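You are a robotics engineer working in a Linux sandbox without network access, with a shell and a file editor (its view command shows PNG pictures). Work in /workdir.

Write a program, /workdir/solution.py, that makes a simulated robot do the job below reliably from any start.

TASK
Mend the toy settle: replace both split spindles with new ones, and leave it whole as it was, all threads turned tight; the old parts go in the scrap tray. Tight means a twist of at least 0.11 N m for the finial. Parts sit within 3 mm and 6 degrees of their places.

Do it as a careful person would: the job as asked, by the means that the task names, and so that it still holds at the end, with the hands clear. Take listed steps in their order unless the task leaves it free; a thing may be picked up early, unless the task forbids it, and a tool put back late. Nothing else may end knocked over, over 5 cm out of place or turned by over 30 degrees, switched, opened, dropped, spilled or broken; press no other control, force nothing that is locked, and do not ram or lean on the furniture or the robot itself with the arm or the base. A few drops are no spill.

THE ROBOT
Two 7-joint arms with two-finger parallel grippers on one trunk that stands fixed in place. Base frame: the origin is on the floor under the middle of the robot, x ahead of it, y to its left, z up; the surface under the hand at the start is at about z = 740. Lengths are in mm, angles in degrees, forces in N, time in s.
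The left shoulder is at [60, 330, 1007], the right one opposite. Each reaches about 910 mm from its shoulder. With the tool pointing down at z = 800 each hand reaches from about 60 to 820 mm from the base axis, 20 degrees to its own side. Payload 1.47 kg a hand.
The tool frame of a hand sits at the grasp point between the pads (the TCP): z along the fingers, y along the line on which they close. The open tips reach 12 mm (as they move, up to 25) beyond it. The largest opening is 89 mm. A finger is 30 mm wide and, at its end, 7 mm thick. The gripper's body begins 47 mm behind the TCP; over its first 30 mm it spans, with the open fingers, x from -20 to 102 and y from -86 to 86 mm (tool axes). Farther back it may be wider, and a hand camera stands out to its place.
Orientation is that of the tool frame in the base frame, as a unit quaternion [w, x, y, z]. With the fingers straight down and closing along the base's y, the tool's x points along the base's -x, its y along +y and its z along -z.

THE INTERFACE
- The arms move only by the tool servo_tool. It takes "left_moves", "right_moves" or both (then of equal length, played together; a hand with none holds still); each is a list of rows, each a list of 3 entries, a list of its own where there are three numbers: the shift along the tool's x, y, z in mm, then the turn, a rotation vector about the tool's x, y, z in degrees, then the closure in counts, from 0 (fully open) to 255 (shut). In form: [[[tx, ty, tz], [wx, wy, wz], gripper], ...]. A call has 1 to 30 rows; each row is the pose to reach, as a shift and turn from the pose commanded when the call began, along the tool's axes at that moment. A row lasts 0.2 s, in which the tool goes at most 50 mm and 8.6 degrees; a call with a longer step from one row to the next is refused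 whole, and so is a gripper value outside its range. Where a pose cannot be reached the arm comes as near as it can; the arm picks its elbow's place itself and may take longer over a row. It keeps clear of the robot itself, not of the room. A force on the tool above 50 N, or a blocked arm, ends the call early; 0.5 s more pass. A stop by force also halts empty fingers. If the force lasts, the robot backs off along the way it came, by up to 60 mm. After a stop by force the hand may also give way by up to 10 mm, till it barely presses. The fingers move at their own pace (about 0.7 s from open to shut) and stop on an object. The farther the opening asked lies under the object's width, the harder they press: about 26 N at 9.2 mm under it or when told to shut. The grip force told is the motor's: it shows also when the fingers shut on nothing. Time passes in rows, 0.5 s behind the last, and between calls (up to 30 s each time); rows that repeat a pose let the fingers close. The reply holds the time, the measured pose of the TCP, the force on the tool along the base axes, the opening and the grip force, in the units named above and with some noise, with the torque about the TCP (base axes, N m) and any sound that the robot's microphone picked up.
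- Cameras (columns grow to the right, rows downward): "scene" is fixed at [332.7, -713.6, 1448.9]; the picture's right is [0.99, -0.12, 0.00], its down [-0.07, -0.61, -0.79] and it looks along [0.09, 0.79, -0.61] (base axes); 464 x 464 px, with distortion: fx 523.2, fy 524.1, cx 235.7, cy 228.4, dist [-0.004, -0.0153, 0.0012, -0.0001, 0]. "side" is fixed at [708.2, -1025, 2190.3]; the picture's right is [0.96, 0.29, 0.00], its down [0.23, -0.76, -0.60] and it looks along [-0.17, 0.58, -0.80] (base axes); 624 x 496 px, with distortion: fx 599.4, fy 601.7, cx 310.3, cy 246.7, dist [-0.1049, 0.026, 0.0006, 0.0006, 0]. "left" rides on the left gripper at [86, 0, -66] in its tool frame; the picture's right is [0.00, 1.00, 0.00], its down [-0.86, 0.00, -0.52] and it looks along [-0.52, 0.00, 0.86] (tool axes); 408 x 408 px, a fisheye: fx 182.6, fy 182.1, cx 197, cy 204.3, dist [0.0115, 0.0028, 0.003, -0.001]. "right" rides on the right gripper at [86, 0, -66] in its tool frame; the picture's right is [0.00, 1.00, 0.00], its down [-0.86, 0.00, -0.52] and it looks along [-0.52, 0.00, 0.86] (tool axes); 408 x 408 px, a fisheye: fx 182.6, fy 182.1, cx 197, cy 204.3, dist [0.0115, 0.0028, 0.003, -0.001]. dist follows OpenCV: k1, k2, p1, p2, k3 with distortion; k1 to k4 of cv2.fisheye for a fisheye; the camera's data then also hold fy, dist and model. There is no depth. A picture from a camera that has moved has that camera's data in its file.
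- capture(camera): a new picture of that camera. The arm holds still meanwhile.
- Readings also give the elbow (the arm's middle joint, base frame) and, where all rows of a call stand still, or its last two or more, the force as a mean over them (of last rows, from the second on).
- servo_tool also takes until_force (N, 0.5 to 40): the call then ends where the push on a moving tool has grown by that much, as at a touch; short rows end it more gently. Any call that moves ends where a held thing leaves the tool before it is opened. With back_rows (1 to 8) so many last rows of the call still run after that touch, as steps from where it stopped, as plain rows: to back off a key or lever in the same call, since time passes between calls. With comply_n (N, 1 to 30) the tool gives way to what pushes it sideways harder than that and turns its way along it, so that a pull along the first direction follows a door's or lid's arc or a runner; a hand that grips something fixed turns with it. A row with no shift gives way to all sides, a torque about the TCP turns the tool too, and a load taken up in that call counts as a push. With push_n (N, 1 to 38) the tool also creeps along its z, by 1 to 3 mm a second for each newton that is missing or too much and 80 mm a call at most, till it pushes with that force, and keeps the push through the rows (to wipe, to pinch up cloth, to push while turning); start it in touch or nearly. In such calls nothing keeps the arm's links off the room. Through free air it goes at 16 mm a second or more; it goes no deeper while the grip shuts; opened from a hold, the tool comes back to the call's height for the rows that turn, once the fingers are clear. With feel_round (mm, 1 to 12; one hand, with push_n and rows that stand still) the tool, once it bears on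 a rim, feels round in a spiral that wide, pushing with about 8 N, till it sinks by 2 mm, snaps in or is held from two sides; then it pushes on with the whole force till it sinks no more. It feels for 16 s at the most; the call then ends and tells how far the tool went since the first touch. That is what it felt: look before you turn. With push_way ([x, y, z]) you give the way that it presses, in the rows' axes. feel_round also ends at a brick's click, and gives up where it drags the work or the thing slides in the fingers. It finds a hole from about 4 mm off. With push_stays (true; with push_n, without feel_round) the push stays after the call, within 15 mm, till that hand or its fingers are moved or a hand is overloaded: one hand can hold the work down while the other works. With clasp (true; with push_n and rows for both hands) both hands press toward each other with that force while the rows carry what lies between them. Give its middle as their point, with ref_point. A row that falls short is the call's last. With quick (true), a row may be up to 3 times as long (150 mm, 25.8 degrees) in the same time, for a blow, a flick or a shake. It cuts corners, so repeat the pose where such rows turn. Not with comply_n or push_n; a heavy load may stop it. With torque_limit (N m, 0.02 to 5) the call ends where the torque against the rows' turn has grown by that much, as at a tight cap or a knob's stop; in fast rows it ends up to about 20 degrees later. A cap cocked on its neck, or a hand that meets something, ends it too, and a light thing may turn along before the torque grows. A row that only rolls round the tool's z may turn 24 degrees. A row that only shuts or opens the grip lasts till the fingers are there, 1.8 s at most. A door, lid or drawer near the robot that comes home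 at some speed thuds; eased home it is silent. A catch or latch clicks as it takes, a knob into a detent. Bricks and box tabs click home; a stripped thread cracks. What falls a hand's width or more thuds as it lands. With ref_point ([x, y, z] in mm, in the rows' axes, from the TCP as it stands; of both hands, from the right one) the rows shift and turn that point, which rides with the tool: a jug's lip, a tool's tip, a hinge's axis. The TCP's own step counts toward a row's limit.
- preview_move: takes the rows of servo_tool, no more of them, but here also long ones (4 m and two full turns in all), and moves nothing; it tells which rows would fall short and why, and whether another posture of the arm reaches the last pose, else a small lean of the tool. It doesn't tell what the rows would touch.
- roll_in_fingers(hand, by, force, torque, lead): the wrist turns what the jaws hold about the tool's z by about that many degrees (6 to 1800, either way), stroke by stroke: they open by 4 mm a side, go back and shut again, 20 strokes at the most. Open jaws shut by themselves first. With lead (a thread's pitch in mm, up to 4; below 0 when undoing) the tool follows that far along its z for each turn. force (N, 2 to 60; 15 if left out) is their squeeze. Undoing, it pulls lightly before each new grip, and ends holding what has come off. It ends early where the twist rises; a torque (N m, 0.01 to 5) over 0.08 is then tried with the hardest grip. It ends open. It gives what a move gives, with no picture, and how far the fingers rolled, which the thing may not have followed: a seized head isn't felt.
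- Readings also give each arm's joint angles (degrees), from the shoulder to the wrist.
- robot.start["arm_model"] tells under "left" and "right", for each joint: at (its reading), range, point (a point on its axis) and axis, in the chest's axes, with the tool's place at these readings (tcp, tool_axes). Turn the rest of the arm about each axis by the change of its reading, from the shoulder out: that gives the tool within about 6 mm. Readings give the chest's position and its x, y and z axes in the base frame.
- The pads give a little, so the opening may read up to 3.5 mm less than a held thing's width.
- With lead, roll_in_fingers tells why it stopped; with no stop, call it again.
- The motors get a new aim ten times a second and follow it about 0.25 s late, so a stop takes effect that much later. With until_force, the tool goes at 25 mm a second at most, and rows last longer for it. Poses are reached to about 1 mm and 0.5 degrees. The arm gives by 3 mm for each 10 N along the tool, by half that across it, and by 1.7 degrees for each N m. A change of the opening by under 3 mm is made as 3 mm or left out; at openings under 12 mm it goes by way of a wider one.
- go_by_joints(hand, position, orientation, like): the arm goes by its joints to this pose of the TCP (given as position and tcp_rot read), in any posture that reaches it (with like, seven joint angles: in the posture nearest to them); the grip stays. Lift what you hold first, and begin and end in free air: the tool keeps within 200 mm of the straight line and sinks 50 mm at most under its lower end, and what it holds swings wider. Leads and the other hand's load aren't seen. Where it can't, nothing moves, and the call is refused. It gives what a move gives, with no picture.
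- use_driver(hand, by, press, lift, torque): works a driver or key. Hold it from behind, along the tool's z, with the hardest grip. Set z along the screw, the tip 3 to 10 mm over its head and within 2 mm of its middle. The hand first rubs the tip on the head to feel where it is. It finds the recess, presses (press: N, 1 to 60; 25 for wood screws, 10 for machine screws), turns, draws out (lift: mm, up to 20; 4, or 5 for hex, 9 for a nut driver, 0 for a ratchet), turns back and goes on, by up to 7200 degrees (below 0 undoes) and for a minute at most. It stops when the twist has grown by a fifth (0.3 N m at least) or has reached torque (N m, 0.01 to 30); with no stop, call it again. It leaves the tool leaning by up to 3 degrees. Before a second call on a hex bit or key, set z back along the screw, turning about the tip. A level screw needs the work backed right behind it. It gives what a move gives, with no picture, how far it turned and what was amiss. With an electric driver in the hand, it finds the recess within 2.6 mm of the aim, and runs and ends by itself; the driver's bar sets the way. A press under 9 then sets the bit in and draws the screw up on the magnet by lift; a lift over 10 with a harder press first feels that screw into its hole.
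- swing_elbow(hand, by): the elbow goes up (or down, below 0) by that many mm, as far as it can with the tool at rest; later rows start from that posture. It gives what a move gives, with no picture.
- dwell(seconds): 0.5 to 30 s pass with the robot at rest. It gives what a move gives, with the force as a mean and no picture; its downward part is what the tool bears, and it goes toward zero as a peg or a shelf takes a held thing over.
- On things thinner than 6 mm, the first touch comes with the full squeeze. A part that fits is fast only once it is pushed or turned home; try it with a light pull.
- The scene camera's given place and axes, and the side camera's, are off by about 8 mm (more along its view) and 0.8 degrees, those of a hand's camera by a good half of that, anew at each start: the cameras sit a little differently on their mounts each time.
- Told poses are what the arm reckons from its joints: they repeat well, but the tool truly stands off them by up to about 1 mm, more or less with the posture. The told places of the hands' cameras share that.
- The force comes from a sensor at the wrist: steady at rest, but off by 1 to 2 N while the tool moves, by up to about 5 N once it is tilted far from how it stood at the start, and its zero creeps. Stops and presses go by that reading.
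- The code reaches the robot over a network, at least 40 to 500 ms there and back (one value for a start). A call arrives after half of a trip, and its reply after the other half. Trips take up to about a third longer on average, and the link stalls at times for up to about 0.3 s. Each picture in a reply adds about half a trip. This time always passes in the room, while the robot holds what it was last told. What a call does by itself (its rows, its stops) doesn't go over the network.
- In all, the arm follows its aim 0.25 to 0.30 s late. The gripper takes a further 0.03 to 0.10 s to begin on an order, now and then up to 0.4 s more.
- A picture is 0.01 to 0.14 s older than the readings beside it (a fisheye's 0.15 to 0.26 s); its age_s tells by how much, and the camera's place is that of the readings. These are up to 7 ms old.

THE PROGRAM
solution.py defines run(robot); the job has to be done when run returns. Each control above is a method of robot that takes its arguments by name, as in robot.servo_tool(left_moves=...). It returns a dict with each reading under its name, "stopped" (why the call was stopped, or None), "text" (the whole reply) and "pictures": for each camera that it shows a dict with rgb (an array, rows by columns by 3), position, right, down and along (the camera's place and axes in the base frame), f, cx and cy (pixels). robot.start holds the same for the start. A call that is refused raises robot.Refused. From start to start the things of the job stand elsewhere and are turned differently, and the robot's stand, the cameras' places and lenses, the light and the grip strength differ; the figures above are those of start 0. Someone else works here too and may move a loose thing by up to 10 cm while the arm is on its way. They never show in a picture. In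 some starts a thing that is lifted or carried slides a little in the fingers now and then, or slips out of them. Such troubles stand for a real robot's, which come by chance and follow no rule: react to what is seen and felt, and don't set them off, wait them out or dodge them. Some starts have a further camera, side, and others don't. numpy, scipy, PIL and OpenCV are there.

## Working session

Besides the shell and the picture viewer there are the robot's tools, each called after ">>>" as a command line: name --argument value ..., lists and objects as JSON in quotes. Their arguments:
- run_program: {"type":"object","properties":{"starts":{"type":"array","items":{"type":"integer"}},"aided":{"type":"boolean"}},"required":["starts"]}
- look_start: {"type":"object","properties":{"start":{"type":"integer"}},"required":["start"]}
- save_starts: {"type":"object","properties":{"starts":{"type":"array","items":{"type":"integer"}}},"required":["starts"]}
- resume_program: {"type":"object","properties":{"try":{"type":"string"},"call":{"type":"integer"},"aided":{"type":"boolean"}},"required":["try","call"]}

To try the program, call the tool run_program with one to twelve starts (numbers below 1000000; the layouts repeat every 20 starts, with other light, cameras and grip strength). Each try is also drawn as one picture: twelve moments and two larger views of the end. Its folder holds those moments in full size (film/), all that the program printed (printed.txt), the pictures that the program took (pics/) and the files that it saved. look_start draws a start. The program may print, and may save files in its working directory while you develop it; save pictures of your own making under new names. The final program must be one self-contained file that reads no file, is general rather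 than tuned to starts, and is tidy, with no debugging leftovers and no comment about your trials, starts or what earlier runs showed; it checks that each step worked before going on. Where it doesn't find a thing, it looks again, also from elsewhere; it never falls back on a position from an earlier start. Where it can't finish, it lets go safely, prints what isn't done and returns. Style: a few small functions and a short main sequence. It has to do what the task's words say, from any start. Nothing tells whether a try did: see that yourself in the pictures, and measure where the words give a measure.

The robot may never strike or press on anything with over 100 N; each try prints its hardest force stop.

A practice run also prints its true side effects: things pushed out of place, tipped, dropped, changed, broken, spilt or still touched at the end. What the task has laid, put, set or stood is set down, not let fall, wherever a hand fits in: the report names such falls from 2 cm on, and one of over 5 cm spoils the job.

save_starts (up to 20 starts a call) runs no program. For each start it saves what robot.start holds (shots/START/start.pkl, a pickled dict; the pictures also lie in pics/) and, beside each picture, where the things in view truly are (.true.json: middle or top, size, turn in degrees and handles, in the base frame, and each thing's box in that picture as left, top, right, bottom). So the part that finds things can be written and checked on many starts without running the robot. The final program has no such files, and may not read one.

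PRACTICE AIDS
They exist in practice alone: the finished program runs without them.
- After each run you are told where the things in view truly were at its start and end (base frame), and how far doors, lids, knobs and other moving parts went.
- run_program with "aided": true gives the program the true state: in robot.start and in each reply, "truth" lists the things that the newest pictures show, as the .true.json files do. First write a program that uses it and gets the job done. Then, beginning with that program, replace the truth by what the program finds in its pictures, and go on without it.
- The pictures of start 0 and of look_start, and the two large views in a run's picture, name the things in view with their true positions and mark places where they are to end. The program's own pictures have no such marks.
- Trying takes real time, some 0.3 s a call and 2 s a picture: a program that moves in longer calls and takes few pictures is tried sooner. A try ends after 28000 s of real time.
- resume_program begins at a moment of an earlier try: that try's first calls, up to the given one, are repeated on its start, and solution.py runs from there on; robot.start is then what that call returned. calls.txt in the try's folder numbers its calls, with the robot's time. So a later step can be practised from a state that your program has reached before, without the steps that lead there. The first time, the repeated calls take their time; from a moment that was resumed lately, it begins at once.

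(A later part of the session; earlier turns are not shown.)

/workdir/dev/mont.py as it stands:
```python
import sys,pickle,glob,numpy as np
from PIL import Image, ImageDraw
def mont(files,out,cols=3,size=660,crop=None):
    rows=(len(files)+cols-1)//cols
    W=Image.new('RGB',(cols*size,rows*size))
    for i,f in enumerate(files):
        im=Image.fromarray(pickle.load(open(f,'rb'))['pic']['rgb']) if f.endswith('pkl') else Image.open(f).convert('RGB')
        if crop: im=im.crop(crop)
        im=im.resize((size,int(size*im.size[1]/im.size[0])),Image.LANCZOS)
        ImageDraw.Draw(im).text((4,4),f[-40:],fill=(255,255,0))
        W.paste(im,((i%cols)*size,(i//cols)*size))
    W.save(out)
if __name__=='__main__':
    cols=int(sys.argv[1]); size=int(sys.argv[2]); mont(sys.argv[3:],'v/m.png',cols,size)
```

```bash
cd /workdir; cut -c1-200 runs/009_start1/printed.txt | head -70;  cut -c1-330 runs/009_start1/log.txt | sed 's/q\[[^]]*\]//; s/ el\[[^]]*\]//' | sed -n '40,150p' | cut -c1-220
```

```text
    split sp [446.0, 77.0, 867.0] -90.0 0; split sp [510.0, -262.0, 753.0] -100.0 90
    split sp [517.0, -233.0, 753.0] -101.0 90; split sp [510.0, -262.0, 753.0] -100.0 90
new grip t 282.3 [516.2, 236.3, 839.9] F [0.4, 0.0, 0.4] T [-0.01, 0.06, -0.01] w 14.8 27.9 el [155.0, 286.0, 1286.0] J [37.8, 10.9, -26.6, 127.7, 7.0, 42.8, -113.4] 
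    cream sp [447.0, 113.0, 867.0] -90.0 0; cream sp [511.0, 285.0, 805.0] -84.0 0; cream sp [446.0, 41.0, 867.0] -90.0 0; cream sp [446.0, 5.0, 867.0] -90.0 0; cream sp [446.0, -31.0, 888.0] -84.0 0
touch True
inserted t 295.1 [446.5, -30.9, 901.8] F [0.4, 0.3, 0.7] T [-0.02, 0.05, -0.01] w 14.8 28.1 el [149.0, 240.0, 1277.1] J [47.4, 15.0, -4.7, 109.1, 1.4, 56.0, -77.8] stopped in row 14 (left hand): the f
    toy sett [410.0, 41.0, 841.0] -90.0 0; cream sp [447.0, 113.0, 867.0] -90.0 0; cream sp [511.0, 285.0, 805.0] -84.0 0; cream sp [446.0, 41.0, 867.0] -90.0 0; cream sp [446.0, 5.0, 867.0] -90.0 0; 
    toy sett [410.0, 41.0, 841.0] -90.0 0; cream sp [447.0, 113.0, 867.0] -90.0 0; cream sp [511.0, 285.0, 805.0] -84.0 0; cream sp [446.0, 41.0, 867.0] -90.0 0; cream sp [446.0, 5.0, 867.0] -90.0 0; 
new grip t 308.8 [511.4, 284.2, 839.4] F [0.7, -0.1, 0.3] T [0.01, 0.08, -0.01] w 14.8 27.4 el [149.9, 307.0, 1289.9] J [25.6, 8.3, -19.9, 130.4, 4.0, 41.9, -117.0] 
    cream sp [447.0, 113.0, 867.0] -90.0 0; cream sp [446.0, 77.0, 889.0] -84.0 0; cream sp [446.0, 41.0, 867.0] -90.0 0; cream sp [446.0, 5.0, 867.0] -90.0 0; cream sp [446.0, -31.0, 867.0] -84.0 0
touch True
inserted t 322.9 [446.3, 76.5, 901.3] F [0.5, 0.1, 1.1] T [0.0, 0.08, 0.01] w 14.8 27.6 el [115.9, 291.8, 1297.1] J [39.0, 3.0, -5.8, 124.8, 0.5, 52.1, -87.1] stopped in row 13 (left hand): the force 
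    toy sett [410.0, 41.0, 841.0] -90.0 0; cream sp [447.0, 113.0, 867.0] -90.0 0; cream sp [446.0, 77.0, 868.0] -84.0 0; cream sp [446.0, 41.0, 867.0] -90.0 0; cream sp [446.0, 5.0, 867.0] -90.0 0; c
    toy sett [410.0, 41.0, 841.0] -90.0 0; cream sp [447.0, 113.0, 867.0] -90.0 0; cream sp [446.0, 77.0, 867.0] -84.0 0; cream sp [446.0, 41.0, 867.0] -90.0 0; cream sp [446.0, 5.0, 867.0] -90.0 0; c
    toy sett [410.0, 41.0, 841.0] -90.0 0; cream sp [447.0, 113.0, 867.0] -90.0 0; cream sp [446.0, 77.0, 867.0] -84.0 0; cream sp [446.0, 41.0, 867.0] -90.0 0; cream sp [446.0, 5.0, 867.0] -90.0 0; c
rail down t 348.1 [446.2, 40.6, 942.2] F [0.3, -0.1, 0.0] T [-0.02, 0.0, 0.03] w 24.2 27.5 el [117.7, 286.0, 1296.1] J [37.5, 4.0, -0.7, 116.4, 0.1, 59.7, -53.3] stopped in row 23 (left hand): the for
    toy sett [410.0, 41.0, 841.0] -90.0 0; cream sp [446.0, 113.0, 867.0] -90.0 0; cream sp [446.0, 77.0, 867.0] -84.0 0; cream sp [446.0, 41.0, 867.0] -90.0 0; cream sp [446.0, 5.0, 867.0] -90.0 0; c
    toy sett [410.0, 41.0, 841.0] -90.0 0; cream sp [446.0, 113.0, 867.0] -90.0 0; cream sp [446.0, 77.0, 867.0] -84.0 0; cream sp [446.0, 41.0, 867.0] -90.0 0; cream sp [446.0, 5.0, 867.0] -90.0 0; c
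    toy sett [410.0, 41.0, 841.0] -90.0 0; finial [376.0, 136.0, 844.0] -153.0 0; finial [446.0, -67.0, 963.0] 141.0 0
finial on t 368.5 [446.2, -67.4, 971.6] F [0.8, 0.2, 1.1] T [-0.03, 0.08, 0.0] w 24.6 28.0 el [155.0, 239.1, 1274.0] J [41.9, 16.1, 4.4, 95.8, -1.2, 68.1, 150.7] stopped in row 9 (left hand): the forc
    toy sett [411.0, 41.0, 841.0] -90.0 0; finial [376.0, 135.0, 844.0] -153.0 0; finial [446.0, -68.0, 956.0] 141.0 0
first t 372.1 [445.6, -66.7, 970.7] F [0.1, 0.0, -2.3] T [-0.02, -0.02, 0.0] w 24.6 27.8 el [188.1, 269.1, 1269.2] J [11.5, 19.9, 40.2, 96.0, -13.5, 69.0, -140.9] 
(array([ 0.2,  0.3, -2.3]), array([-0.03,  0.04, -0.01]))
(array([ 0.3,  0.5, -3.8]), array([-0.13,  0.1 ,  0.  ]))
    toy sett [411.0, 40.0, 842.0] -90.0 0; finial [377.0, 135.0, 844.0] -154.0 0; finial [446.0, -68.0, 956.0] -159.0 0
stroke t 388.6 [446.0, -66.8, 970.6] F [0.7, 0.1, 0.6] T [-0.02, 0.08, 0.0] w 37.8 0.1 el [153.0, 240.0, 1275.1] J [42.3, 15.7, 4.0, 96.7, -1.0, 67.3, 150.8] 
stroke t 396.2 [446.2, -67.2, 969.8] F [0.6, 0.0, 0.5] T [-0.01, 0.06, 0.0] w 38.2 0.0 el [153.8, 239.0, 1274.1] J [42.4, 15.9, 3.9, 96.3, -1.1, 67.6, 151.1] 
stroke t 403.8 [446.2, -67.4, 968.5] F [0.6, 0.3, 0.5] T [-0.04, 0.08, 0.0] w 37.8 0.0 el [154.0, 238.9, 1273.9] J [42.5, 16.0, 3.7, 96.5, -1.0, 67.3, 151.0] 
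stroke t 411.4 [446.5, -67.6, 968.2] F [0.5, -0.5, 1.1] T [0.05, 0.05, 0.01] w 37.8 0.1 el [154.9, 238.0, 1274.0] J [42.6, 16.3, 3.7, 96.1, -1.0, 67.7, 151.1] 
stroke t 418.9 [446.0, -67.3, 966.8] F [0.4, 0.0, 0.4] T [-0.01, 0.04, 0.01] w 38.2 0.0 el [154.8, 239.0, 1274.0] J [42.4, 16.1, 3.7, 96.6, -0.8, 67.2, 150.8] 
    toy sett [411.0, 41.0, 841.0] -91.0 0; finial [377.0, 137.0, 844.0] -154.0 0; finial [446.0, -67.0, 951.0] 141.0 0
slow t 432.3 [445.4, -67.0, 966.6] F [0.6, 0.5, -0.7] T [-0.03, 0.06, 0.01] w 24.6 28.3 el [168.0, 251.9, 1273.0] J [28.0, 16.9, 20.5, 96.6, -6.3, 67.5, 4.3] 
134.20991727649616 (array([ 0.5,  0.7, -0.6]), array([ 0.02,  0.07, -0.01]))
slow t 444.1 [445.6, -67.6, 966.8] F [0.5, -0.4, 0.4] T [0.03, 0.02, 0.0] w 24.6 27.4 el [188.2, 268.8, 1268.9] J [11.6, 20.0, 40.0, 96.5, -13.5, 68.3, -140.7] 
-15.710497246979784 (array([ 0.6, -0.1,  0.2]), array([-0.05,  0.06,  0.02]))
slow t 455.2 [445.6, -67.8, 966.5] F [0.5, 0.2, 0.5] T [-0.07, 0.06, -0.02] w 24.6 28.1 el [158.9, 243.1, 1274.1] J [37.6, 16.3, 9.5, 96.5, -2.8, 67.3, 99.7] stopped in row 12 (left hand): the torque 
231.95142931801217 (array([0.3, 0.3, 0.7]), array([-0.06,  0.03, -0.01]))
tight 231.95142931801217 [0.3 0.3 0.5] [-0.07  0.03 -0.01]
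tight 228.81845741725857 [0.5 0.2 0.6] [-0.06  0.05  0.  ]
tight 225.8010008946442 [0.3 0.4 0.5] [-0.07  0.01  0.02]
tight 222.89184559738192 [0.7 0.2 0.7] [-0.03  0.07  0.02]
tight 219.88153327611187 [0.7 0.1 0.8] [-0.03  0.07  0.03]
tight 216.93621260384543 [0.2 0.  0.8] [-0.08  0.01  0.04]
tight 213.94442419119542 [0.2 0.4 0.6] [-0.05  0.05  0.05]
tight 210.81981663886538 [0.5 0.5 1.1] [0.03 0.06 0.04]
    toy sett [411.0, 40.0, 841.0] -91.0 0; cream sp [448.0, 112.0, 867.0] -91.0 0; cream sp [447.0, 76.0, 867.0] -85.0 0; cream sp [446.0, 40.0, 867.0] -91.0 0; cream sp [446.0, 4.0, 867.0] -91.0 0; c
    toy sett [411.0, 40.0, 841.0] -91.0 0; finial [448.0, 149.0, 962.0] 156.0 0; finial [445.0, -68.0, 950.0] 127.0 0
finial on t 496.9 [448.1, 148.1, 972.4] F [0.4, 0.3, 0.5] T [-0.07, 0.08, 0.0] w 24.6 28.4 el [25.2, 104.1, 1197.1] J [-68.6, -53.0, 70.9, 120.7, 49.3, 85.1, 110.9] stopped in row 10 (left hand): the 
    toy sett [411.0, 41.0, 841.0] -91.0 0; finial [448.0, 148.0, 956.0] 156.0 0; finial [445.0, -68.0, 950.0] 127.0 0
first t 500.6 [448.6, 148.7, 971.5] F [1.1, 0.2, -3.2] T [-0.02, 0.06, 0.01] w 24.6 28.1 el [55.0, 290.1, 1302.0] J [-20.3, -11.0, 42.8, 124.8, 8.5, 63.3, -156.9] 
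(array([ 0.6,  0.4, -3. ]), array([-0.04,  0.09, -0.01]))
(array([ 0.5, -0.7, -4.4]), array([0.08, 0.12, 0.01]))
    toy sett [411.0, 42.0, 842.0] -91.0 0; finial [448.0, 149.0, 956.0] -143.0 0; finial [445.0, -67.0, 950.0] 127.0 0
stroke t 516.6 [448.5, 148.3, 970.9] F [0.9, 0.0, 0.1] T [-0.01, 0.12, 0.01] w 38.2 0.1 el [22.9, 106.7, 1201.1] J [-68.0, -51.9, 71.2, 121.1, 48.6, 83.9, 111.8] 
stroke t 524.2 [448.5, 147.5, 970.6] F [0.9, -0.1, 0.5] T [0.0, 0.12, 0.0] w 37.8 0.0 el [23.0, 109.1, 1202.9] J [-67.8, -51.4, 71.4, 121.1, 48.2, 83.5, 112.2] 
stroke t 532.2 [447.8, 147.5, 969.1] F [0.6, 0.3, 0.4] T [-0.05, 0.08, 0.01] w 37.8 0.0 el [23.1, 111.0, 1205.0] J [-67.5, -50.8, 71.6, 121.2, 47.8, 83.1, 112.5] 
stroke t 540.0 [448.3, 147.6, 968.5] F [0.8, 0.2, 0.1] T [-0.04, 0.11, 0.0] w 38.2 0.0 el [22.9, 111.9, 1206.9] J [-67.4, -50.3, 71.9, 121.2, 47.4, 82.6, 112.7] 
stroke t 548.0 [448.2, 147.4, 968.3] F [0.9, -0.1, 0.1] T [-0.02, 0.11, 0.01] w 37.8 0.1 el [23.9, 115.0, 1210.0] J [-67.1, -49.5, 72.0, 121.3, 46.9, 82.1, 113.0] 
    toy sett [410.0, 42.0, 841.0] -91.0 0; finial [448.0, 149.0, 951.0] 156.0 0; finial [443.0, -67.0, 950.0] 127.0 0
rolled t 575.1 [449.1, 148.9, 967.0] F [0.7, 0.5, 0.3] T [-0.08, 0.09, 0.01] w 35.9 0.0 el [59.2, 290.9, 1302.2] J [-20.5, -10.3, 43.2, 125.0, 8.0, 62.8, 7.8] the twist at the wrist rose to the torque
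1059.9]
right_tcp_rot: [0.001, 1.0, -0.001, 0.0]
right_ft_force: [0.9, 0.6, 0.5]
right_mean force: [0.78, 0.62, 0.56]
right_ft_torque: [-0.1, 0.13, 0.02]
right_gripper_width: 26.5
right_finger_force: 0.1
right_joint angles: [80.4, -42.7, -48.3, 122.7, -30.5, 89.0, 41.5]
right_elbow: [70.1, -507.0, 1245.8]
chest position: [0.1, -0.0, 1006.9]
24 capture right snap_006_tray_after
25 servo  t=274.2 rt=46 r [410.2, -259.6, 1060.1]  F[0.7, 0.1, 0.1] T[-0.01, 0.12, 0.01] w26.5/0.0 J[80.8, -43.2, -48.4, 122.8, -31.0, 89.3, 41.8] 
26 servo  t=275.2 rt=47 l [465.2, 300.0, 1060.0]  F[0.5, 0.3, 0.3] T[-0.05, 0.06, -0.01] w35.5/0.1 J[34.6, -16.0, -26.3, 116.3, -7.2, 78.3, -79.6] 
27 servo  t=276.2 rt=47 l [465.1, 299.7, 1060.1]  F[0.5, 0.2, 0.5] T[-0.02, 0.07, 0.0] w35.5/0.1 J[38.1, -16.6, -29.2, 116.3, -8.2, 78.4, -108.6] 
28 servo  t=277.3 rt=48 l [486.3, 271.5, 999.8]  F[0.6, -0.1, 0.3] T[0.01, 0.07, -0.01] w35.5/0.0 J[39.0, -9.9, -29.1, 120.8, -5.3, 68.1, -107.7] 
29 capture left snap_007_block_far
30 servo  t=278.9 rt=51 l [516.0, 236.8, 900.2]  F[0.5, 0.2, 0.5] T[-0.04, 0.06, 0.0] w35.5/0.2 J[39.4, 4.3, -28.2, 124.0, 2.4, 52.3, -110.1] 
31 capture left snap_008_block_hover
32 servo  t=280.9 rt=53 l [516.4, 236.3, 840.0]  F[0.7, 0.1, 0.6] T[-0.01, 0.09, -0.01] w35.5/0.0 J[37.8, 10.9, -26.6, 127.6, 7.0, 42.8, -113.4] 
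33 servo  t=282.3 rt=54 l [516.2, 236.3, 839.9]  F[0.4, 0.0, 0.4] T[-0.01, 0.06, -0.01] w14.8/27.9 J[37.8, 10.9, -26.6, 127.7, 7.0, 42.8, -113.4] 
      T cream  [516, 236, 806] -84 0
34 capture left snap_009_new_grip
35 servo  t=284.3 rt=58 l [516.3, 235.3, 860.2]  F[0.3, 0.3, 0.3] T[-0.04, 0.03, -0.01] w14.8/28.3 J[38.1, 8.5, -26.8, 126.7, 5.2, 45.9, -112.0] 
      T cream  [511, 285, 805] -84 0; cream  [516, 235, 826] -84 0
36 servo  t=285.9 rt=60 l [515.5, 236.7, 1054.3]  F[0.2, 0.1, 0.2] T[-0.01, 0.02, -0.01] w14.8/27.9 J[37.3, -3.1, -24.9, 105.7, -1.5, 77.3, -107.2] 
      T cream  [515, 236, 1020] -84 0; scrap  [517, -249, 755] -101 0
37 servo  t=287.9 rt=62 l [406.0, -31.1, 1055.3]  F[0.8, 0.2, 0.1] T[-0.02, 0.1, -0.01] w14.8/28.0 J[51.1, 4.2, -5.0, 97.4, 0.3, 78.5, -73.9] 
      T cream  [406, -31, 1021] -84 0
38 capture left snap_010_new_high
39 servo  t=289.4 rt=64 l [446.6, -31.0, 1030.1]  F[0.6, 0.1, 0.1] T[-0.02, 0.08, 0.0] w14.8/27.9 J[48.6, 10.0, -6.2, 94.3, 1.1, 75.8, -77.6] 
      T cream  [446, -31, 996] -84 0
40 servo  t=290.6 rt=66 l [446.0, -31.2, 924.1]  F[0.6, 0.2, 0.7] T[-0.04, 0.07, 0.0] w14.8/28.3 J[47.7, 13.4, -5.0, 107.4, 1.3, 59.2, -77.8] 
      T cream  [446, -31, 890] -84 0; spindl [513, 261, 753] -84 0
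41 servo  t=291.4 rt=67 l [446.7, -30.7, 922.8]  F[0.4, 0.2, 0.1] T[-0.04, 0.05, 0.0] w14.8/28.6 J[47.6, 13.6, -5.0, 107.4, 1.3, 59.2, -77.8] 
      T cream  [446, -31, 888] -84 0
42 capture left snap_011_new_over
43 servo {'until_force': 3} t=295.1 rt=73 l [446.5, -30.9, 901.8]  F[0.4, 0.3, 0.7] T[-0.02, 0.05, -0.01] w14.8/28.1 J[47.4, 15.0, -4.7, 109.1, 1.4, 56.0, -77.8] stopped in row 14 (left hand): the force on the tool chang
      T cream  [446, -31, 867] -84 0
44 capture left snap_012_new_in
45 servo  t=296.5 rt=75 l [446.5, -30.9, 901.7]  F[0.5, 0.1, 0.4] T[-0.02, 0.06, 0.0] w27.7/0.0 J[47.4, 15.0, -4.7, 109.1, 1.4, 56.1, -77.8] 
46 servo  t=298.1 rt=77 l [445.7, -30.8, 999.8]  F[0.5, 0.0, 0.3] T[0.01, 0.06, 0.0] w27.7/0.0 J[46.6, 10.2, -3.8, 99.0, 0.7, 70.9, -77.3] 
47 capture left snap_013_new_after
48 servo  t=299.5 rt=79 l [446.0, -30.8, 999.8]  F[0.5, -0.1, 0.2] T[0.01, 0.07, 0.0] w35.5/0.0 J[46.6, 10.3, -3.9, 98.9, 0.7, 71.0, -77.3] 
49 servo  t=301.5 rt=80 l [486.3, 270.5, 1000.3]  F[0.4, -0.4, 0.3] T[0.05, 0.05, -0.01] w35.5/0.0 J[28.3, -9.1, -19.1, 120.7, -3.1, 68.0, -109.4] 
      T spindl [513, 261, 753] -84 0
50 capture left snap_014_block_far
51 servo  t=303.2 rt=83 l [511.0, 285.8, 899.6]  F[0.4, -0.1, 0.2] T[0.01, 0.05, 0.0] w35.5/0.0 J[26.4, 1.8, -20.9, 126.6, 0.7, 51.8, -114.8] 
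52 capture left snap_015_block_hover
53 servo  t=305.0 rt=86 l [511.4, 284.3, 840.8]  F[0.6, -0.1, 0.2] T[0.0, 0.07, -0.01] w35.5/0.0 J[25.6, 8.2, -19.9, 130.3, 3.9, 42.2, -117.0] 
54 servo  t=305.8 rt=87 l [511.3, 284.3, 840.5]  F[0.4, 0.0, 0.2] T[-0.01, 0.05, 0.0] w35.5/0.0 J[25.6, 8.2, -19.9, 130.4, 3.9, 42.1, -117.0] 
55 servo  t=306.6 rt=88 l [511.4, 285.5, 839.6]  F[0.5, 0.1, 0.4] T[-0.01, 0.06, 0.0] w35.5/0.0 J[25.5, 8.3, -19.9, 130.4, 4.0, 41.9, -117.2] 
56 servo  t=307.4 rt=88 l [511.4, 285.3, 839.7]  F[0.6, 0.0, 0.3] T[0.0, 0.07, -0.01] w35.5/0.0 J[25.5, 8.3, -19.9, 130.4, 4.0, 41.9, -117.1] 
57 servo  t=308.8 rt=90 l [511.4, 284.2, 839.4]  F[0.7, -0.1, 0.3] T[0.01, 0.08, -0.01] w14.8/27.4 J[25.6, 8.3, -19.9, 130.4, 4.0, 41.9, -117.0] 
      T cream  [511, 285, 806] -84 0
58 capture left snap_016_new_grip
59 servo  t=310.6 rt=93 l [510.6, 284.9, 860.2]  F[0.2, 0.0, 0.2] T[0.01, 0.02, 0.0] w14.8/28.0 J[25.6, 5.7, -20.0, 129.5, 2.6, 45.2, -116.1] 
      T cream  [511, 286, 826] -84 0
60 servo  t=312.3 rt=96 l [510.6, 285.7, 1055.2]  F[0.2, -0.2, 0.6] T[0.04, 0.03, 0.0] w14.8/27.4 J[25.0, -5.4, -18.3, 108.1, -1.9, 77.1, -112.7] 
      T cream  [511, 287, 1021] -84 0
61 servo  t=314.1 rt=97 l [405.6, 77.5, 1054.6]  F[0.7, 0.3, 0.2] T[-0.05, 0.09, -0.01] w14.8/28.2 J[41.6, -10.0, -5.0, 113.2, -0.8, 76.8, -83.2] 
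      T cream  [406, 79, 1021] -84 0; scrap  [517, -249, 755] -101 0
62 capture left snap_017_new_high
      T cream  [406, 78, 1021] -84 0
63 servo  t=315.6 rt=100 l [446.3, 76.9, 1030.0]  F[0.2, 0.0, 0.3] T[0.0, 0.02, 0.01] w14.8/28.2 J[40.0, -3.3, -6.7, 110.3, -0.2, 73.0, -86.6] 
      T cream  [447, 78, 996] -84 0; spindl [513, 261, 753] -84 0
64 servo  t=316.7 rt=101 l [446.8, 77.2, 923.6]  F[0.4, 0.1, 0.5] T[-0.02, 0.05, 0.0] w14.8/27.9 J[39.2, 1.3, -6.1, 123.0, 0.3, 55.7, -87.1] 
      T cream  [447, 78, 890] -84 0
65 servo  t=317.7 rt=102 l [445.3, 77.7, 922.4]  F[0.0, 0.1, 0.5] T[-0.02, -0.01, 0.0] w14.8/27.9 J[39.2, 1.1, -6.1, 123.3, 0.3, 55.5, -87.0] 
      T cream  [445, 78, 888] -84 0
66 servo  t=318.4 rt=103 l [446.7, 77.1, 923.9]  F[0.5, 0.3, 0.5] T[-0.04, 0.06, 0.0] w14.8/27.7 J[39.2, 1.2, -6.1, 123.0, 0.3, 55.7, -87.1] 
      T cream  [447, 78, 890] -84 0
67 servo  t=319.2 rt=103 l [446.0, 76.0, 922.1]  F[0.3, 0.3, 0.3] T[-0.05, 0.04, 0.0] w14.8/27.7 J[39.3, 1.4, -6.0, 123.0, 0.3, 55.6, -87.0] 
      T cream  [446, 77, 888] -84 0
68 capture left snap_018_new_over
      T cream  [446, 77, 889] -84 0
69 servo {'until_force': 3} t=322.9 rt=109 l [446.3, 76.5, 901.3]  F[0.5, 0.1, 1.1] T[0.0, 0.08, 0.01] w14.8/27.6 J[39.0, 3.0, -5.8, 124.8, 0.5, 52.1, -87.1] stopped in row 13 (left hand): the force on the tool changed b
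      T cream  [446, 77, 868] -84 0
70 capture left snap_019_new_in
71 servo  t=324.3 rt=111 l [446.4, 76.4, 901.3]  F[0.6, 0.1, 0.6] T[-0.02, 0.07, 0.0] w27.7/0.0 J[39.0, 3.0, -5.8, 124.8, 0.5, 52.2, -87.2] 
      T cream  [446, 77, 867] -84 0
72 servo  t=325.9 rt=112 l [445.9, 77.4, 1000.3]  F[0.6, 0.2, 0.5] T[-0.04, 0.07, 0.0] w27.7/0.0 J[38.4, -2.9, -5.1, 114.6, -0.1, 68.1, -86.7] 
73 capture left snap_020_new_after
74 servo  t=327.2 rt=114 l [445.9, 77.1, 1000.2]  F[0.6, 0.3, 0.5] T[-0.05, 0.07, 0.0] w35.5/0.1 J[38.4, -2.8, -5.1, 114.5, -0.1, 68.2, -86.7] 
75 servo  t=328.2 rt=115 l [446.0, 77.3, 1000.2]  F[0.4, 0.0, 0.4] T[-0.01, 0.05, 0.0] w35.5/0.1 J[37.3, -2.8, -4.1, 114.5, -0.1, 68.2, -56.6] 
76 servo  t=329.8 rt=116 l [275.9, 41.1, 1002.1]  F[0.5, 0.0, 0.6] T[0.01, 0.06, 0.0] w35.5/0.0 J[44.5, -22.7, 7.6, 133.3, 3.2, 69.1, -39.8] 
77 servo  t=330.8 rt=117 l [276.1, 41.0, 1001.9]  F[0.4, 0.0, 0.5] T[0.0, 0.04, 0.0] w44.5/0.1 J[44.4, -22.4, 7.8, 133.0, 2.9, 69.5, -39.5] 
78 servo  t=332.1 rt=118 l [275.7, 41.2, 871.8]  F[0.4, 0.2, 0.6] T[-0.04, 0.05, 0.0] w44.5/0.1 J[43.9, -12.8, 9.3, 147.3, 2.9, 45.6, -39.1] 
      T spindl [513, 261, 753] -84 0
79 capture left snap_021_rail_parked
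80 servo  t=334.0 rt=121 l [277.2, 39.9, 774.2]  F[0.0, 0.6, 0.5] T[-0.07, 0.0, 0.0] w44.5/0.0 J[42.9, 3.4, 10.1, 151.1, -1.3, 25.8, -36.0] 
81 servo  t=335.2 rt=122 l [277.0, 39.9, 774.2]  F[-0.3, 0.7, 2.5] T[0.14, -0.01, 0.0] w24.2/27.7 J[42.9, 3.3, 10.1, 151.2, -1.2, 25.7, -36.1] 
82 servo  t=337.0 rt=125 l [276.6, 40.7, 1003.2]  F[0.4, -0.2, -1.0] T[0.03, 0.04, 0.0] w24.2/27.7 J[45.3, -22.2, 6.7, 132.6, 2.8, 69.7, -39.6] 
      T crest  [277, 41, 989] -90 0
83 capture left snap_022_rail_held
      T crest  [277, 40, 990] -90 0
84 servo  t=338.9 rt=129 l [447.1, 41.7, 1003.6]  F[0.2, 0.0, -0.9] T[0.01, 0.02, 0.01] w24.2/27.9 J[37.9, 1.4, -1.2, 109.2, 0.0, 69.6, -53.4] 
      T crest  [447, 42, 990] -90 0; spindl [513, 261, 753] -84 0
85 capture left snap_023_rail_high
      T crest  [447, 41, 990] -90 0
86 servo  t=340.1 rt=132 l [446.6, 40.5, 982.9]  F[0.2, 0.3, -0.5] T[-0.04, 0.01, 0.0] w24.2/27.6 J[37.8, 2.1, -1.0, 111.9, 0.0, 66.2, -53.3] 
      T crest  [446, 41, 969] -90 0
87 servo  t=340.9 rt=133 l [445.9, 40.7, 982.0]  F[0.3, 0.0, -0.8] T[0.0, 0.04, 0.01] w24.2/27.9 J[37.9, 1.7, -0.9, 112.5, -0.2, 65.6, -52.6] 
      T crest  [446, 41, 968] -90 0
88 servo  t=341.7 rt=134 l [446.4, 40.5, 983.0]  F[0.6, 0.1, -0.6] T[-0.02, 0.07, 0.0] w24.2/28.2 J[37.8, 2.0, -1.0, 111.9, 0.0, 66.2, -53.3] 
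      T crest  [446, 41, 969] -90 0
89 servo  t=342.5 rt=135 l [446.4, 40.6, 982.5]  F[0.7, 0.0, -0.5] T[-0.01, 0.09, 0.0] w24.2/27.9 J[37.8, 2.1, -1.0, 111.9, 0.0, 66.2, -53.3] 
      T crest  [446, 41, 968] -90 0
90 capture left snap_024_rail_over
91 servo {'until_force': 4} t=348.1 rt=144 l [446.2, 40.6, 942.2]  F[0.3, -0.1, 0.0] T[-0.02, 0.0, 0.03] w24.2/27.5 J[37.5, 4.0, -0.7, 116.4, 0.1, 59.7, -53.3] stopped in row 23 (left hand): the force on the tool changed
      T cream  [446, 113, 867] -90 0; crest  [446, 41, 928] -90 0
92 capture left snap_025_rail_down
93 servo  t=349.6 rt=149 l [446.2, 40.6, 942.2]  F[0.3, -0.1, 0.8] T[0.01, 0.03, 0.0] w44.9/0.0 J[37.5, 4.0, -0.7, 116.4, 0.1, 59.7, -53.3] 
94 servo  t=350.5 rt=150 l [445.6, 41.5, 1009.3]  F[0.4, 0.1, 0.4] T[-0.01, 0.05, 0.0] w44.9/0.2 J[37.1, 1.0, -0.3, 108.8, 0.0, 70.3, -53.3] 
95 capture left snap_026_rail_after
96 servo  t=352.3 rt=152 l [446.2, 41.2, 1009.8]  F[0.2, 0.2, 0.9] T[-0.03, 0.02, 0.01] w44.9/0.1 J[35.1, 0.9, 1.7, 108.8, -0.1, 70.2, -143.1] 
97 servo  t=353.5 rt=153 l [375.3, -54.2, 1005.0]  F[0.4, 0.4, 0.4] T[-0.05, 0.05, 0.0] w44.9/0.0 J[42.0, 4.0, 9.0, 105.9, -0.9, 70.1, -128.5] 
98 servo  t=354.7 rt=154 l [374.7, -53.8, 901.0]  F[0.5, 0.2, 1.3] T[-0.02, 0.06, 0.01] w44.9/0.0 J[41.5, 9.3, 9.6, 117.2, -2.0, 53.6, -127.7] 
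99 capture left snap_027_finp_hover
100 servo  t=356.3 rt=157 l [375.6, -52.9, 859.9]  F[0.3, 0.0, 0.5] T[0.0, 0.04, 0.0] w44.9/0.1 J[41.3, 12.9, 9.6, 119.9, -3.0, 47.5, -127.2] 
101 servo  t=357.7 rt=158 l [375.5, -52.9, 859.9]  F[0.2, 0.0, 0.6] T[0.0, 0.01, 0.0] w25.0/27.3 J[41.3, 12.8, 9.6, 119.9, -3.0, 47.5, -127.1] 
102 servo  t=358.5 rt=159 l [375.7, -52.9, 879.4]  F[0.1, 0.2, 0.7] T[-0.03, 0.02, 0.0] w25.0/28.3 J[41.0, 11.0, 9.9, 118.7, -2.5, 50.4, -127.5] 
```

View /workdir/runs/009_start1/film.png

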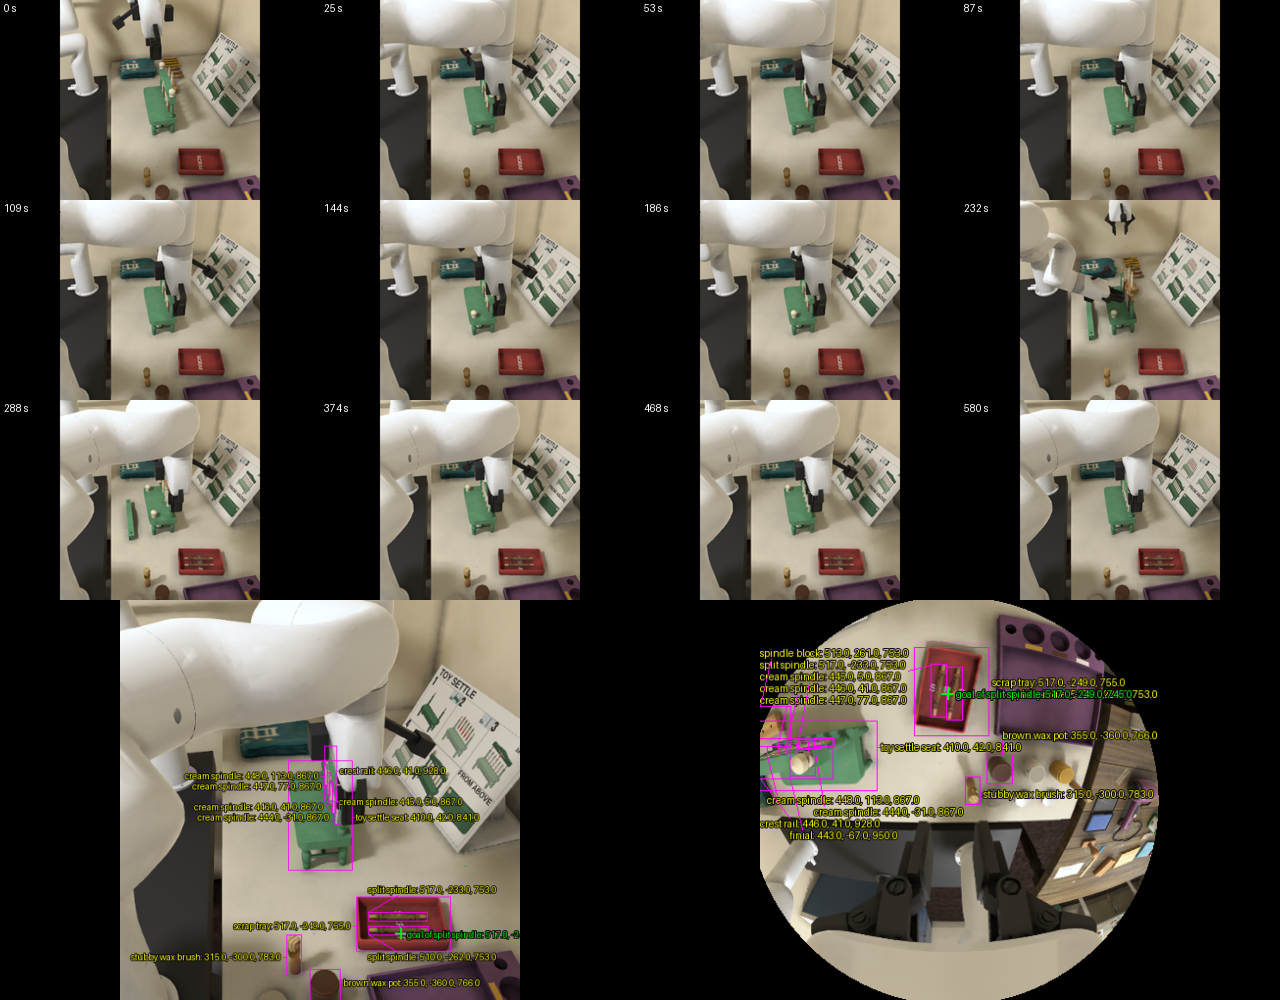

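```bash
cd /workdir; ls runs/008_start1/*.pkl runs/009_start1/*.pkl | xargs -n1 basename | tr '\n' ' '; python3 dev/mont.py 4 480 runs/008_start1/snap_00[0-9]* runs/008_start1/snap_01[0-3]* runs/008_start1/snap_01[89]*
```

```text
snap_000_block.pkl snap_001_cal.pkl snap_002_cal.pkl snap_003_cal.pkl snap_004_cal.pkl snap_005_tray.pkl snap_006_cal.pkl snap_007_cal.pkl snap_008_cal.pkl snap_009_cal.pkl snap_010_fin_hover.pkl snap_011_fin_at.pkl snap_012_fin_off.pkl snap_013_fin_low.pkl snap_014_fin_hover.pkl snap_015_fin_at.pkl snap_016_fin_off.pkl snap_017_fin_low.pkl snap_018_rail_hover.pkl snap_019_rail_grip.pkl snap_020_railparked.pkl snap_021_old_hover.pkl snap_022_old_near.pkl snap_023_old_held.pkl snap_000_tray_hover.pkl snap_001_tray_after.pkl snap_002_old_hover.pkl snap_003_old_near.pkl snap_004_old_held.pkl snap_005_tray_hover.pkl snap_006_tray_after.pkl snap_007_block_far.pkl snap_008_block_hover.pkl snap_009_new_grip.pkl snap_010_new_high.pkl snap_011_new_over.pkl snap_012_new_in.pkl snap_013_new_after.pkl snap_014_block_far.pkl snap_015_block_hover.pkl snap_016_new_grip.pkl snap_017_new_high.pkl snap_018_new_over.pkl snap_019_new_in.pkl snap_020_new_after.pkl snap_021_rail_parked.pkl snap_022_rail_held.pkl snap_023_rail_high.pkl snap_024_rail_over.pkl snap_025_rail_down.pkl snap_026_rail_after.pkl snap_027_finp_hover.pkl snap_028_finp_held.pkl snap_029_finp_high.pkl snap_030_finp_over.pkl snap_031_finp_on.pkl snap_032_finp_1.pkl snap_033_finp_6.pkl snap_034_finp_done.pkl snap_035_finp_hover.pkl snap_036_finp_held.pkl snap_037_finp_high.pkl snap_038_finp_over.pkl snap_039_finp_on.pkl snap_040_finp_1.pkl snap_041_finp_6.pkl snap_042_finp_done.pkl 
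```

View /workdir/v/m.png

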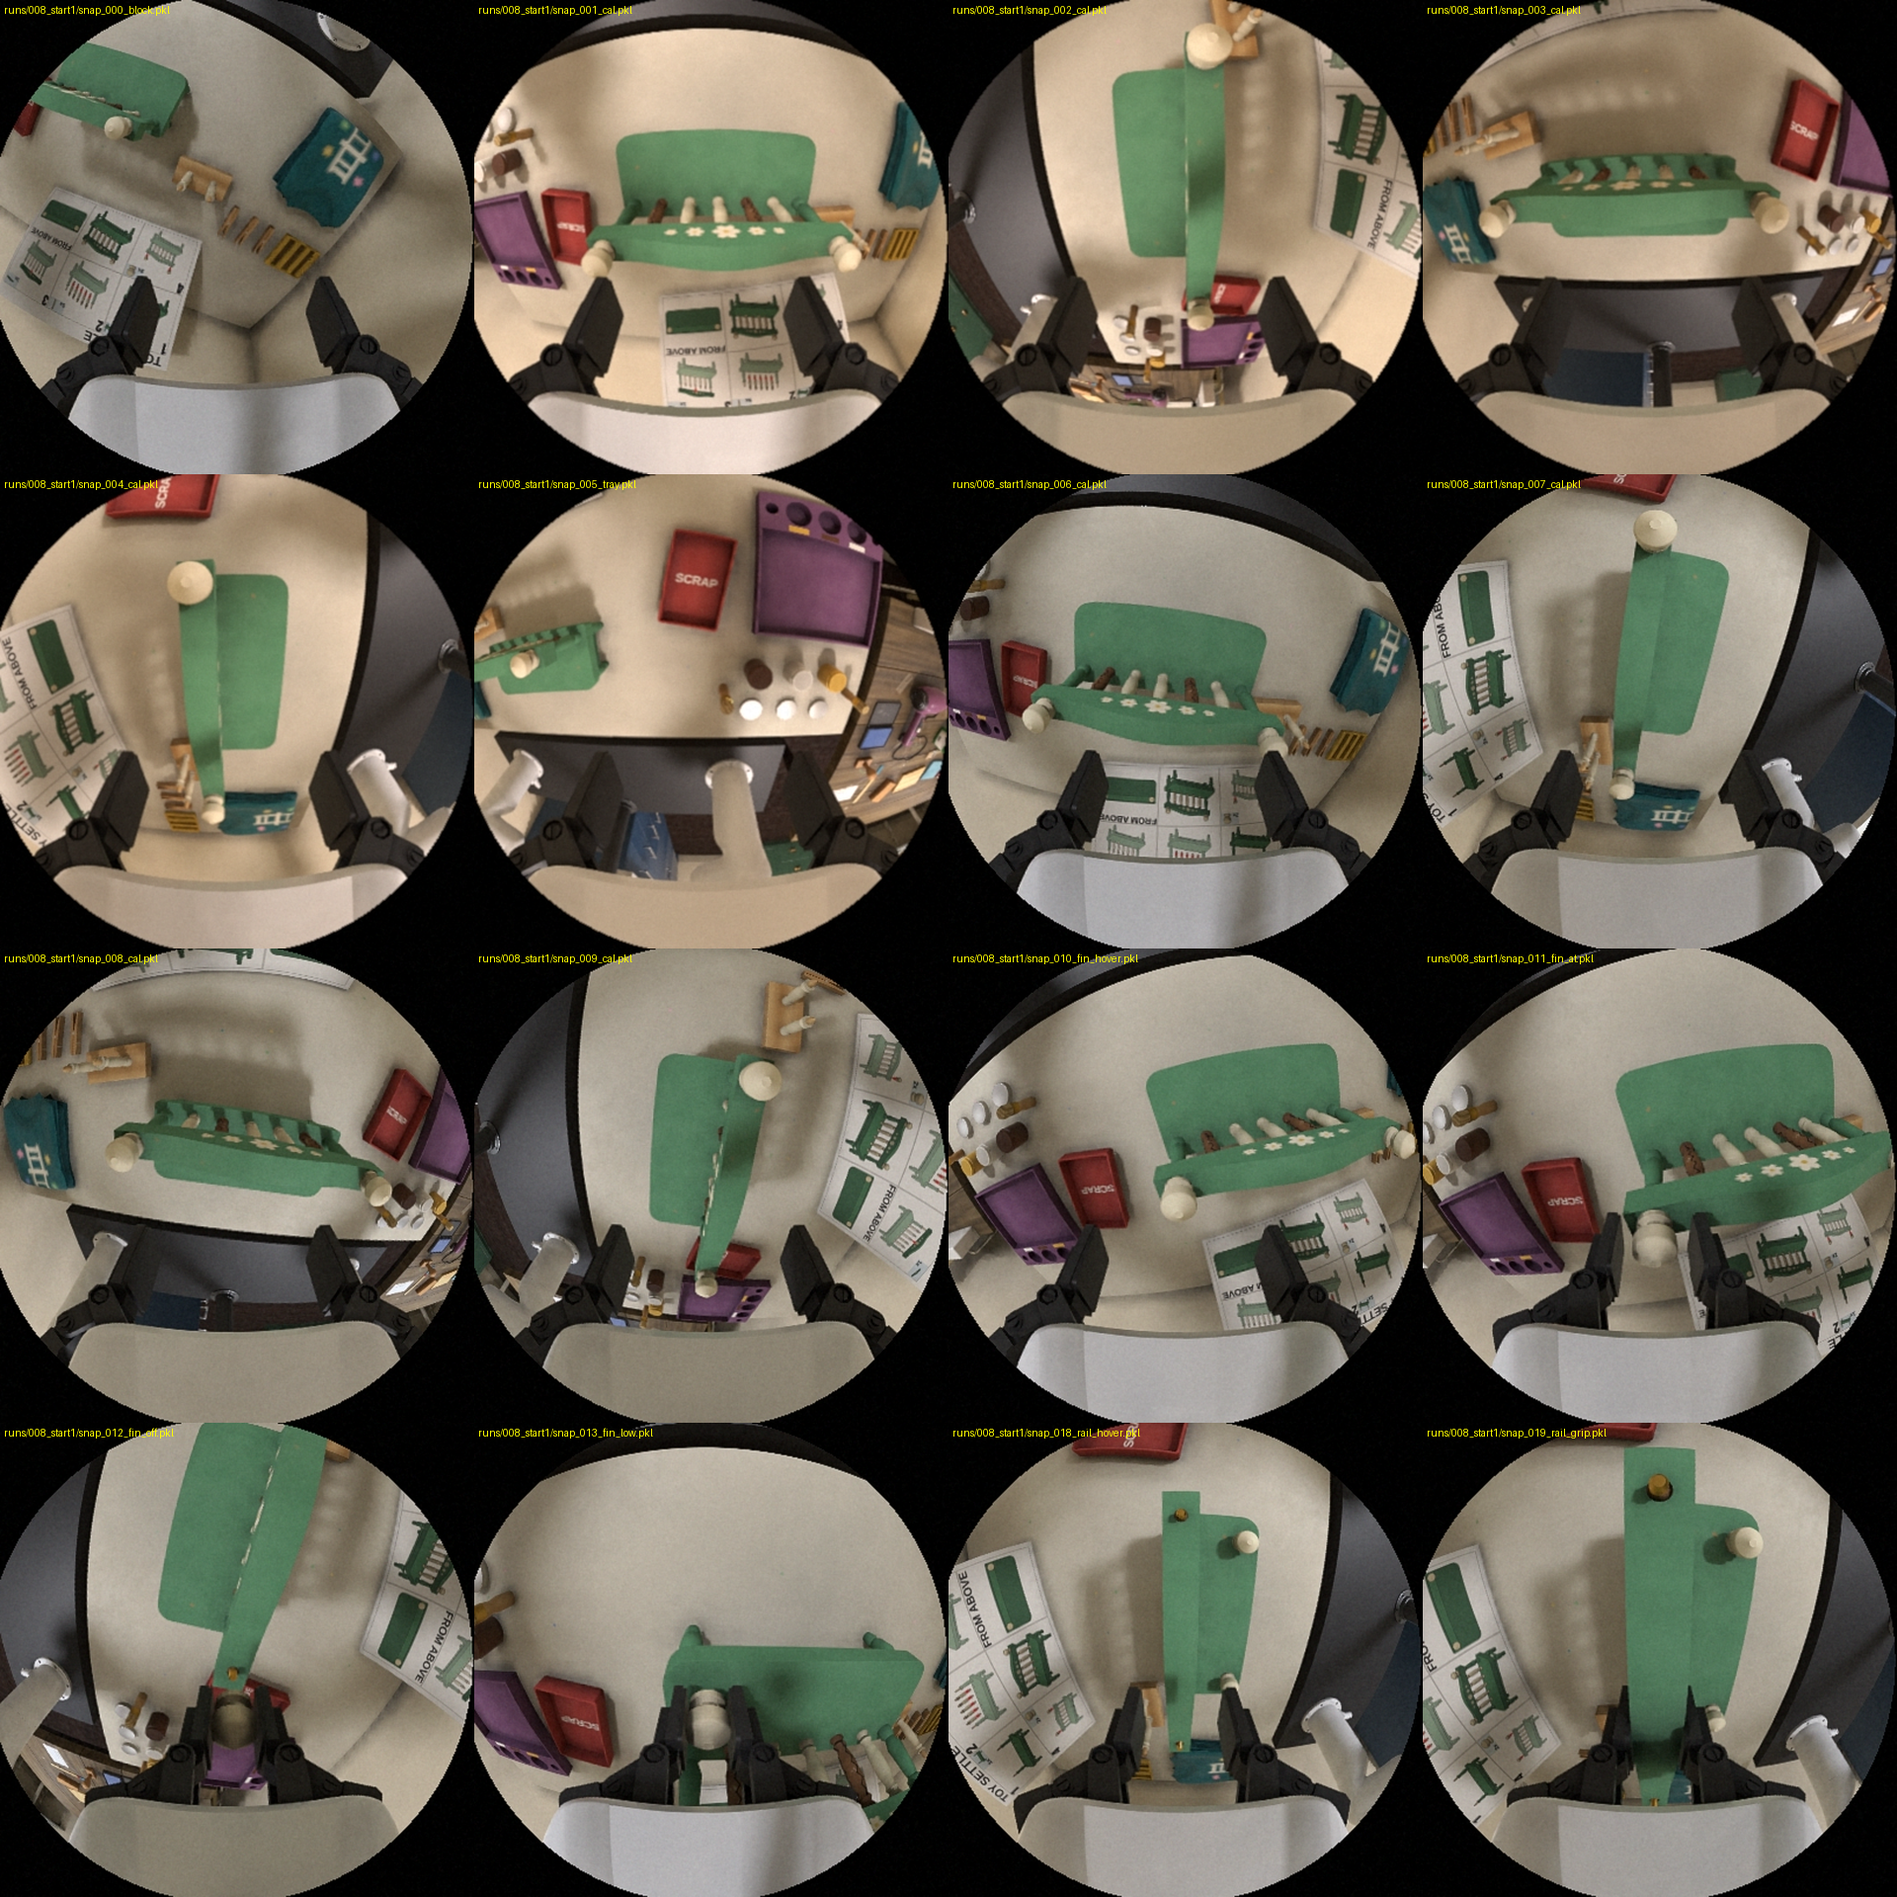

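```bash
cd /workdir; python3 dev/mont.py 4 480 runs/009_start1/snap_00[789]* runs/009_start1/snap_01[01378]* runs/009_start1/snap_02[1234789]* runs/009_start1/snap_030*
```

```text
(no output)
```

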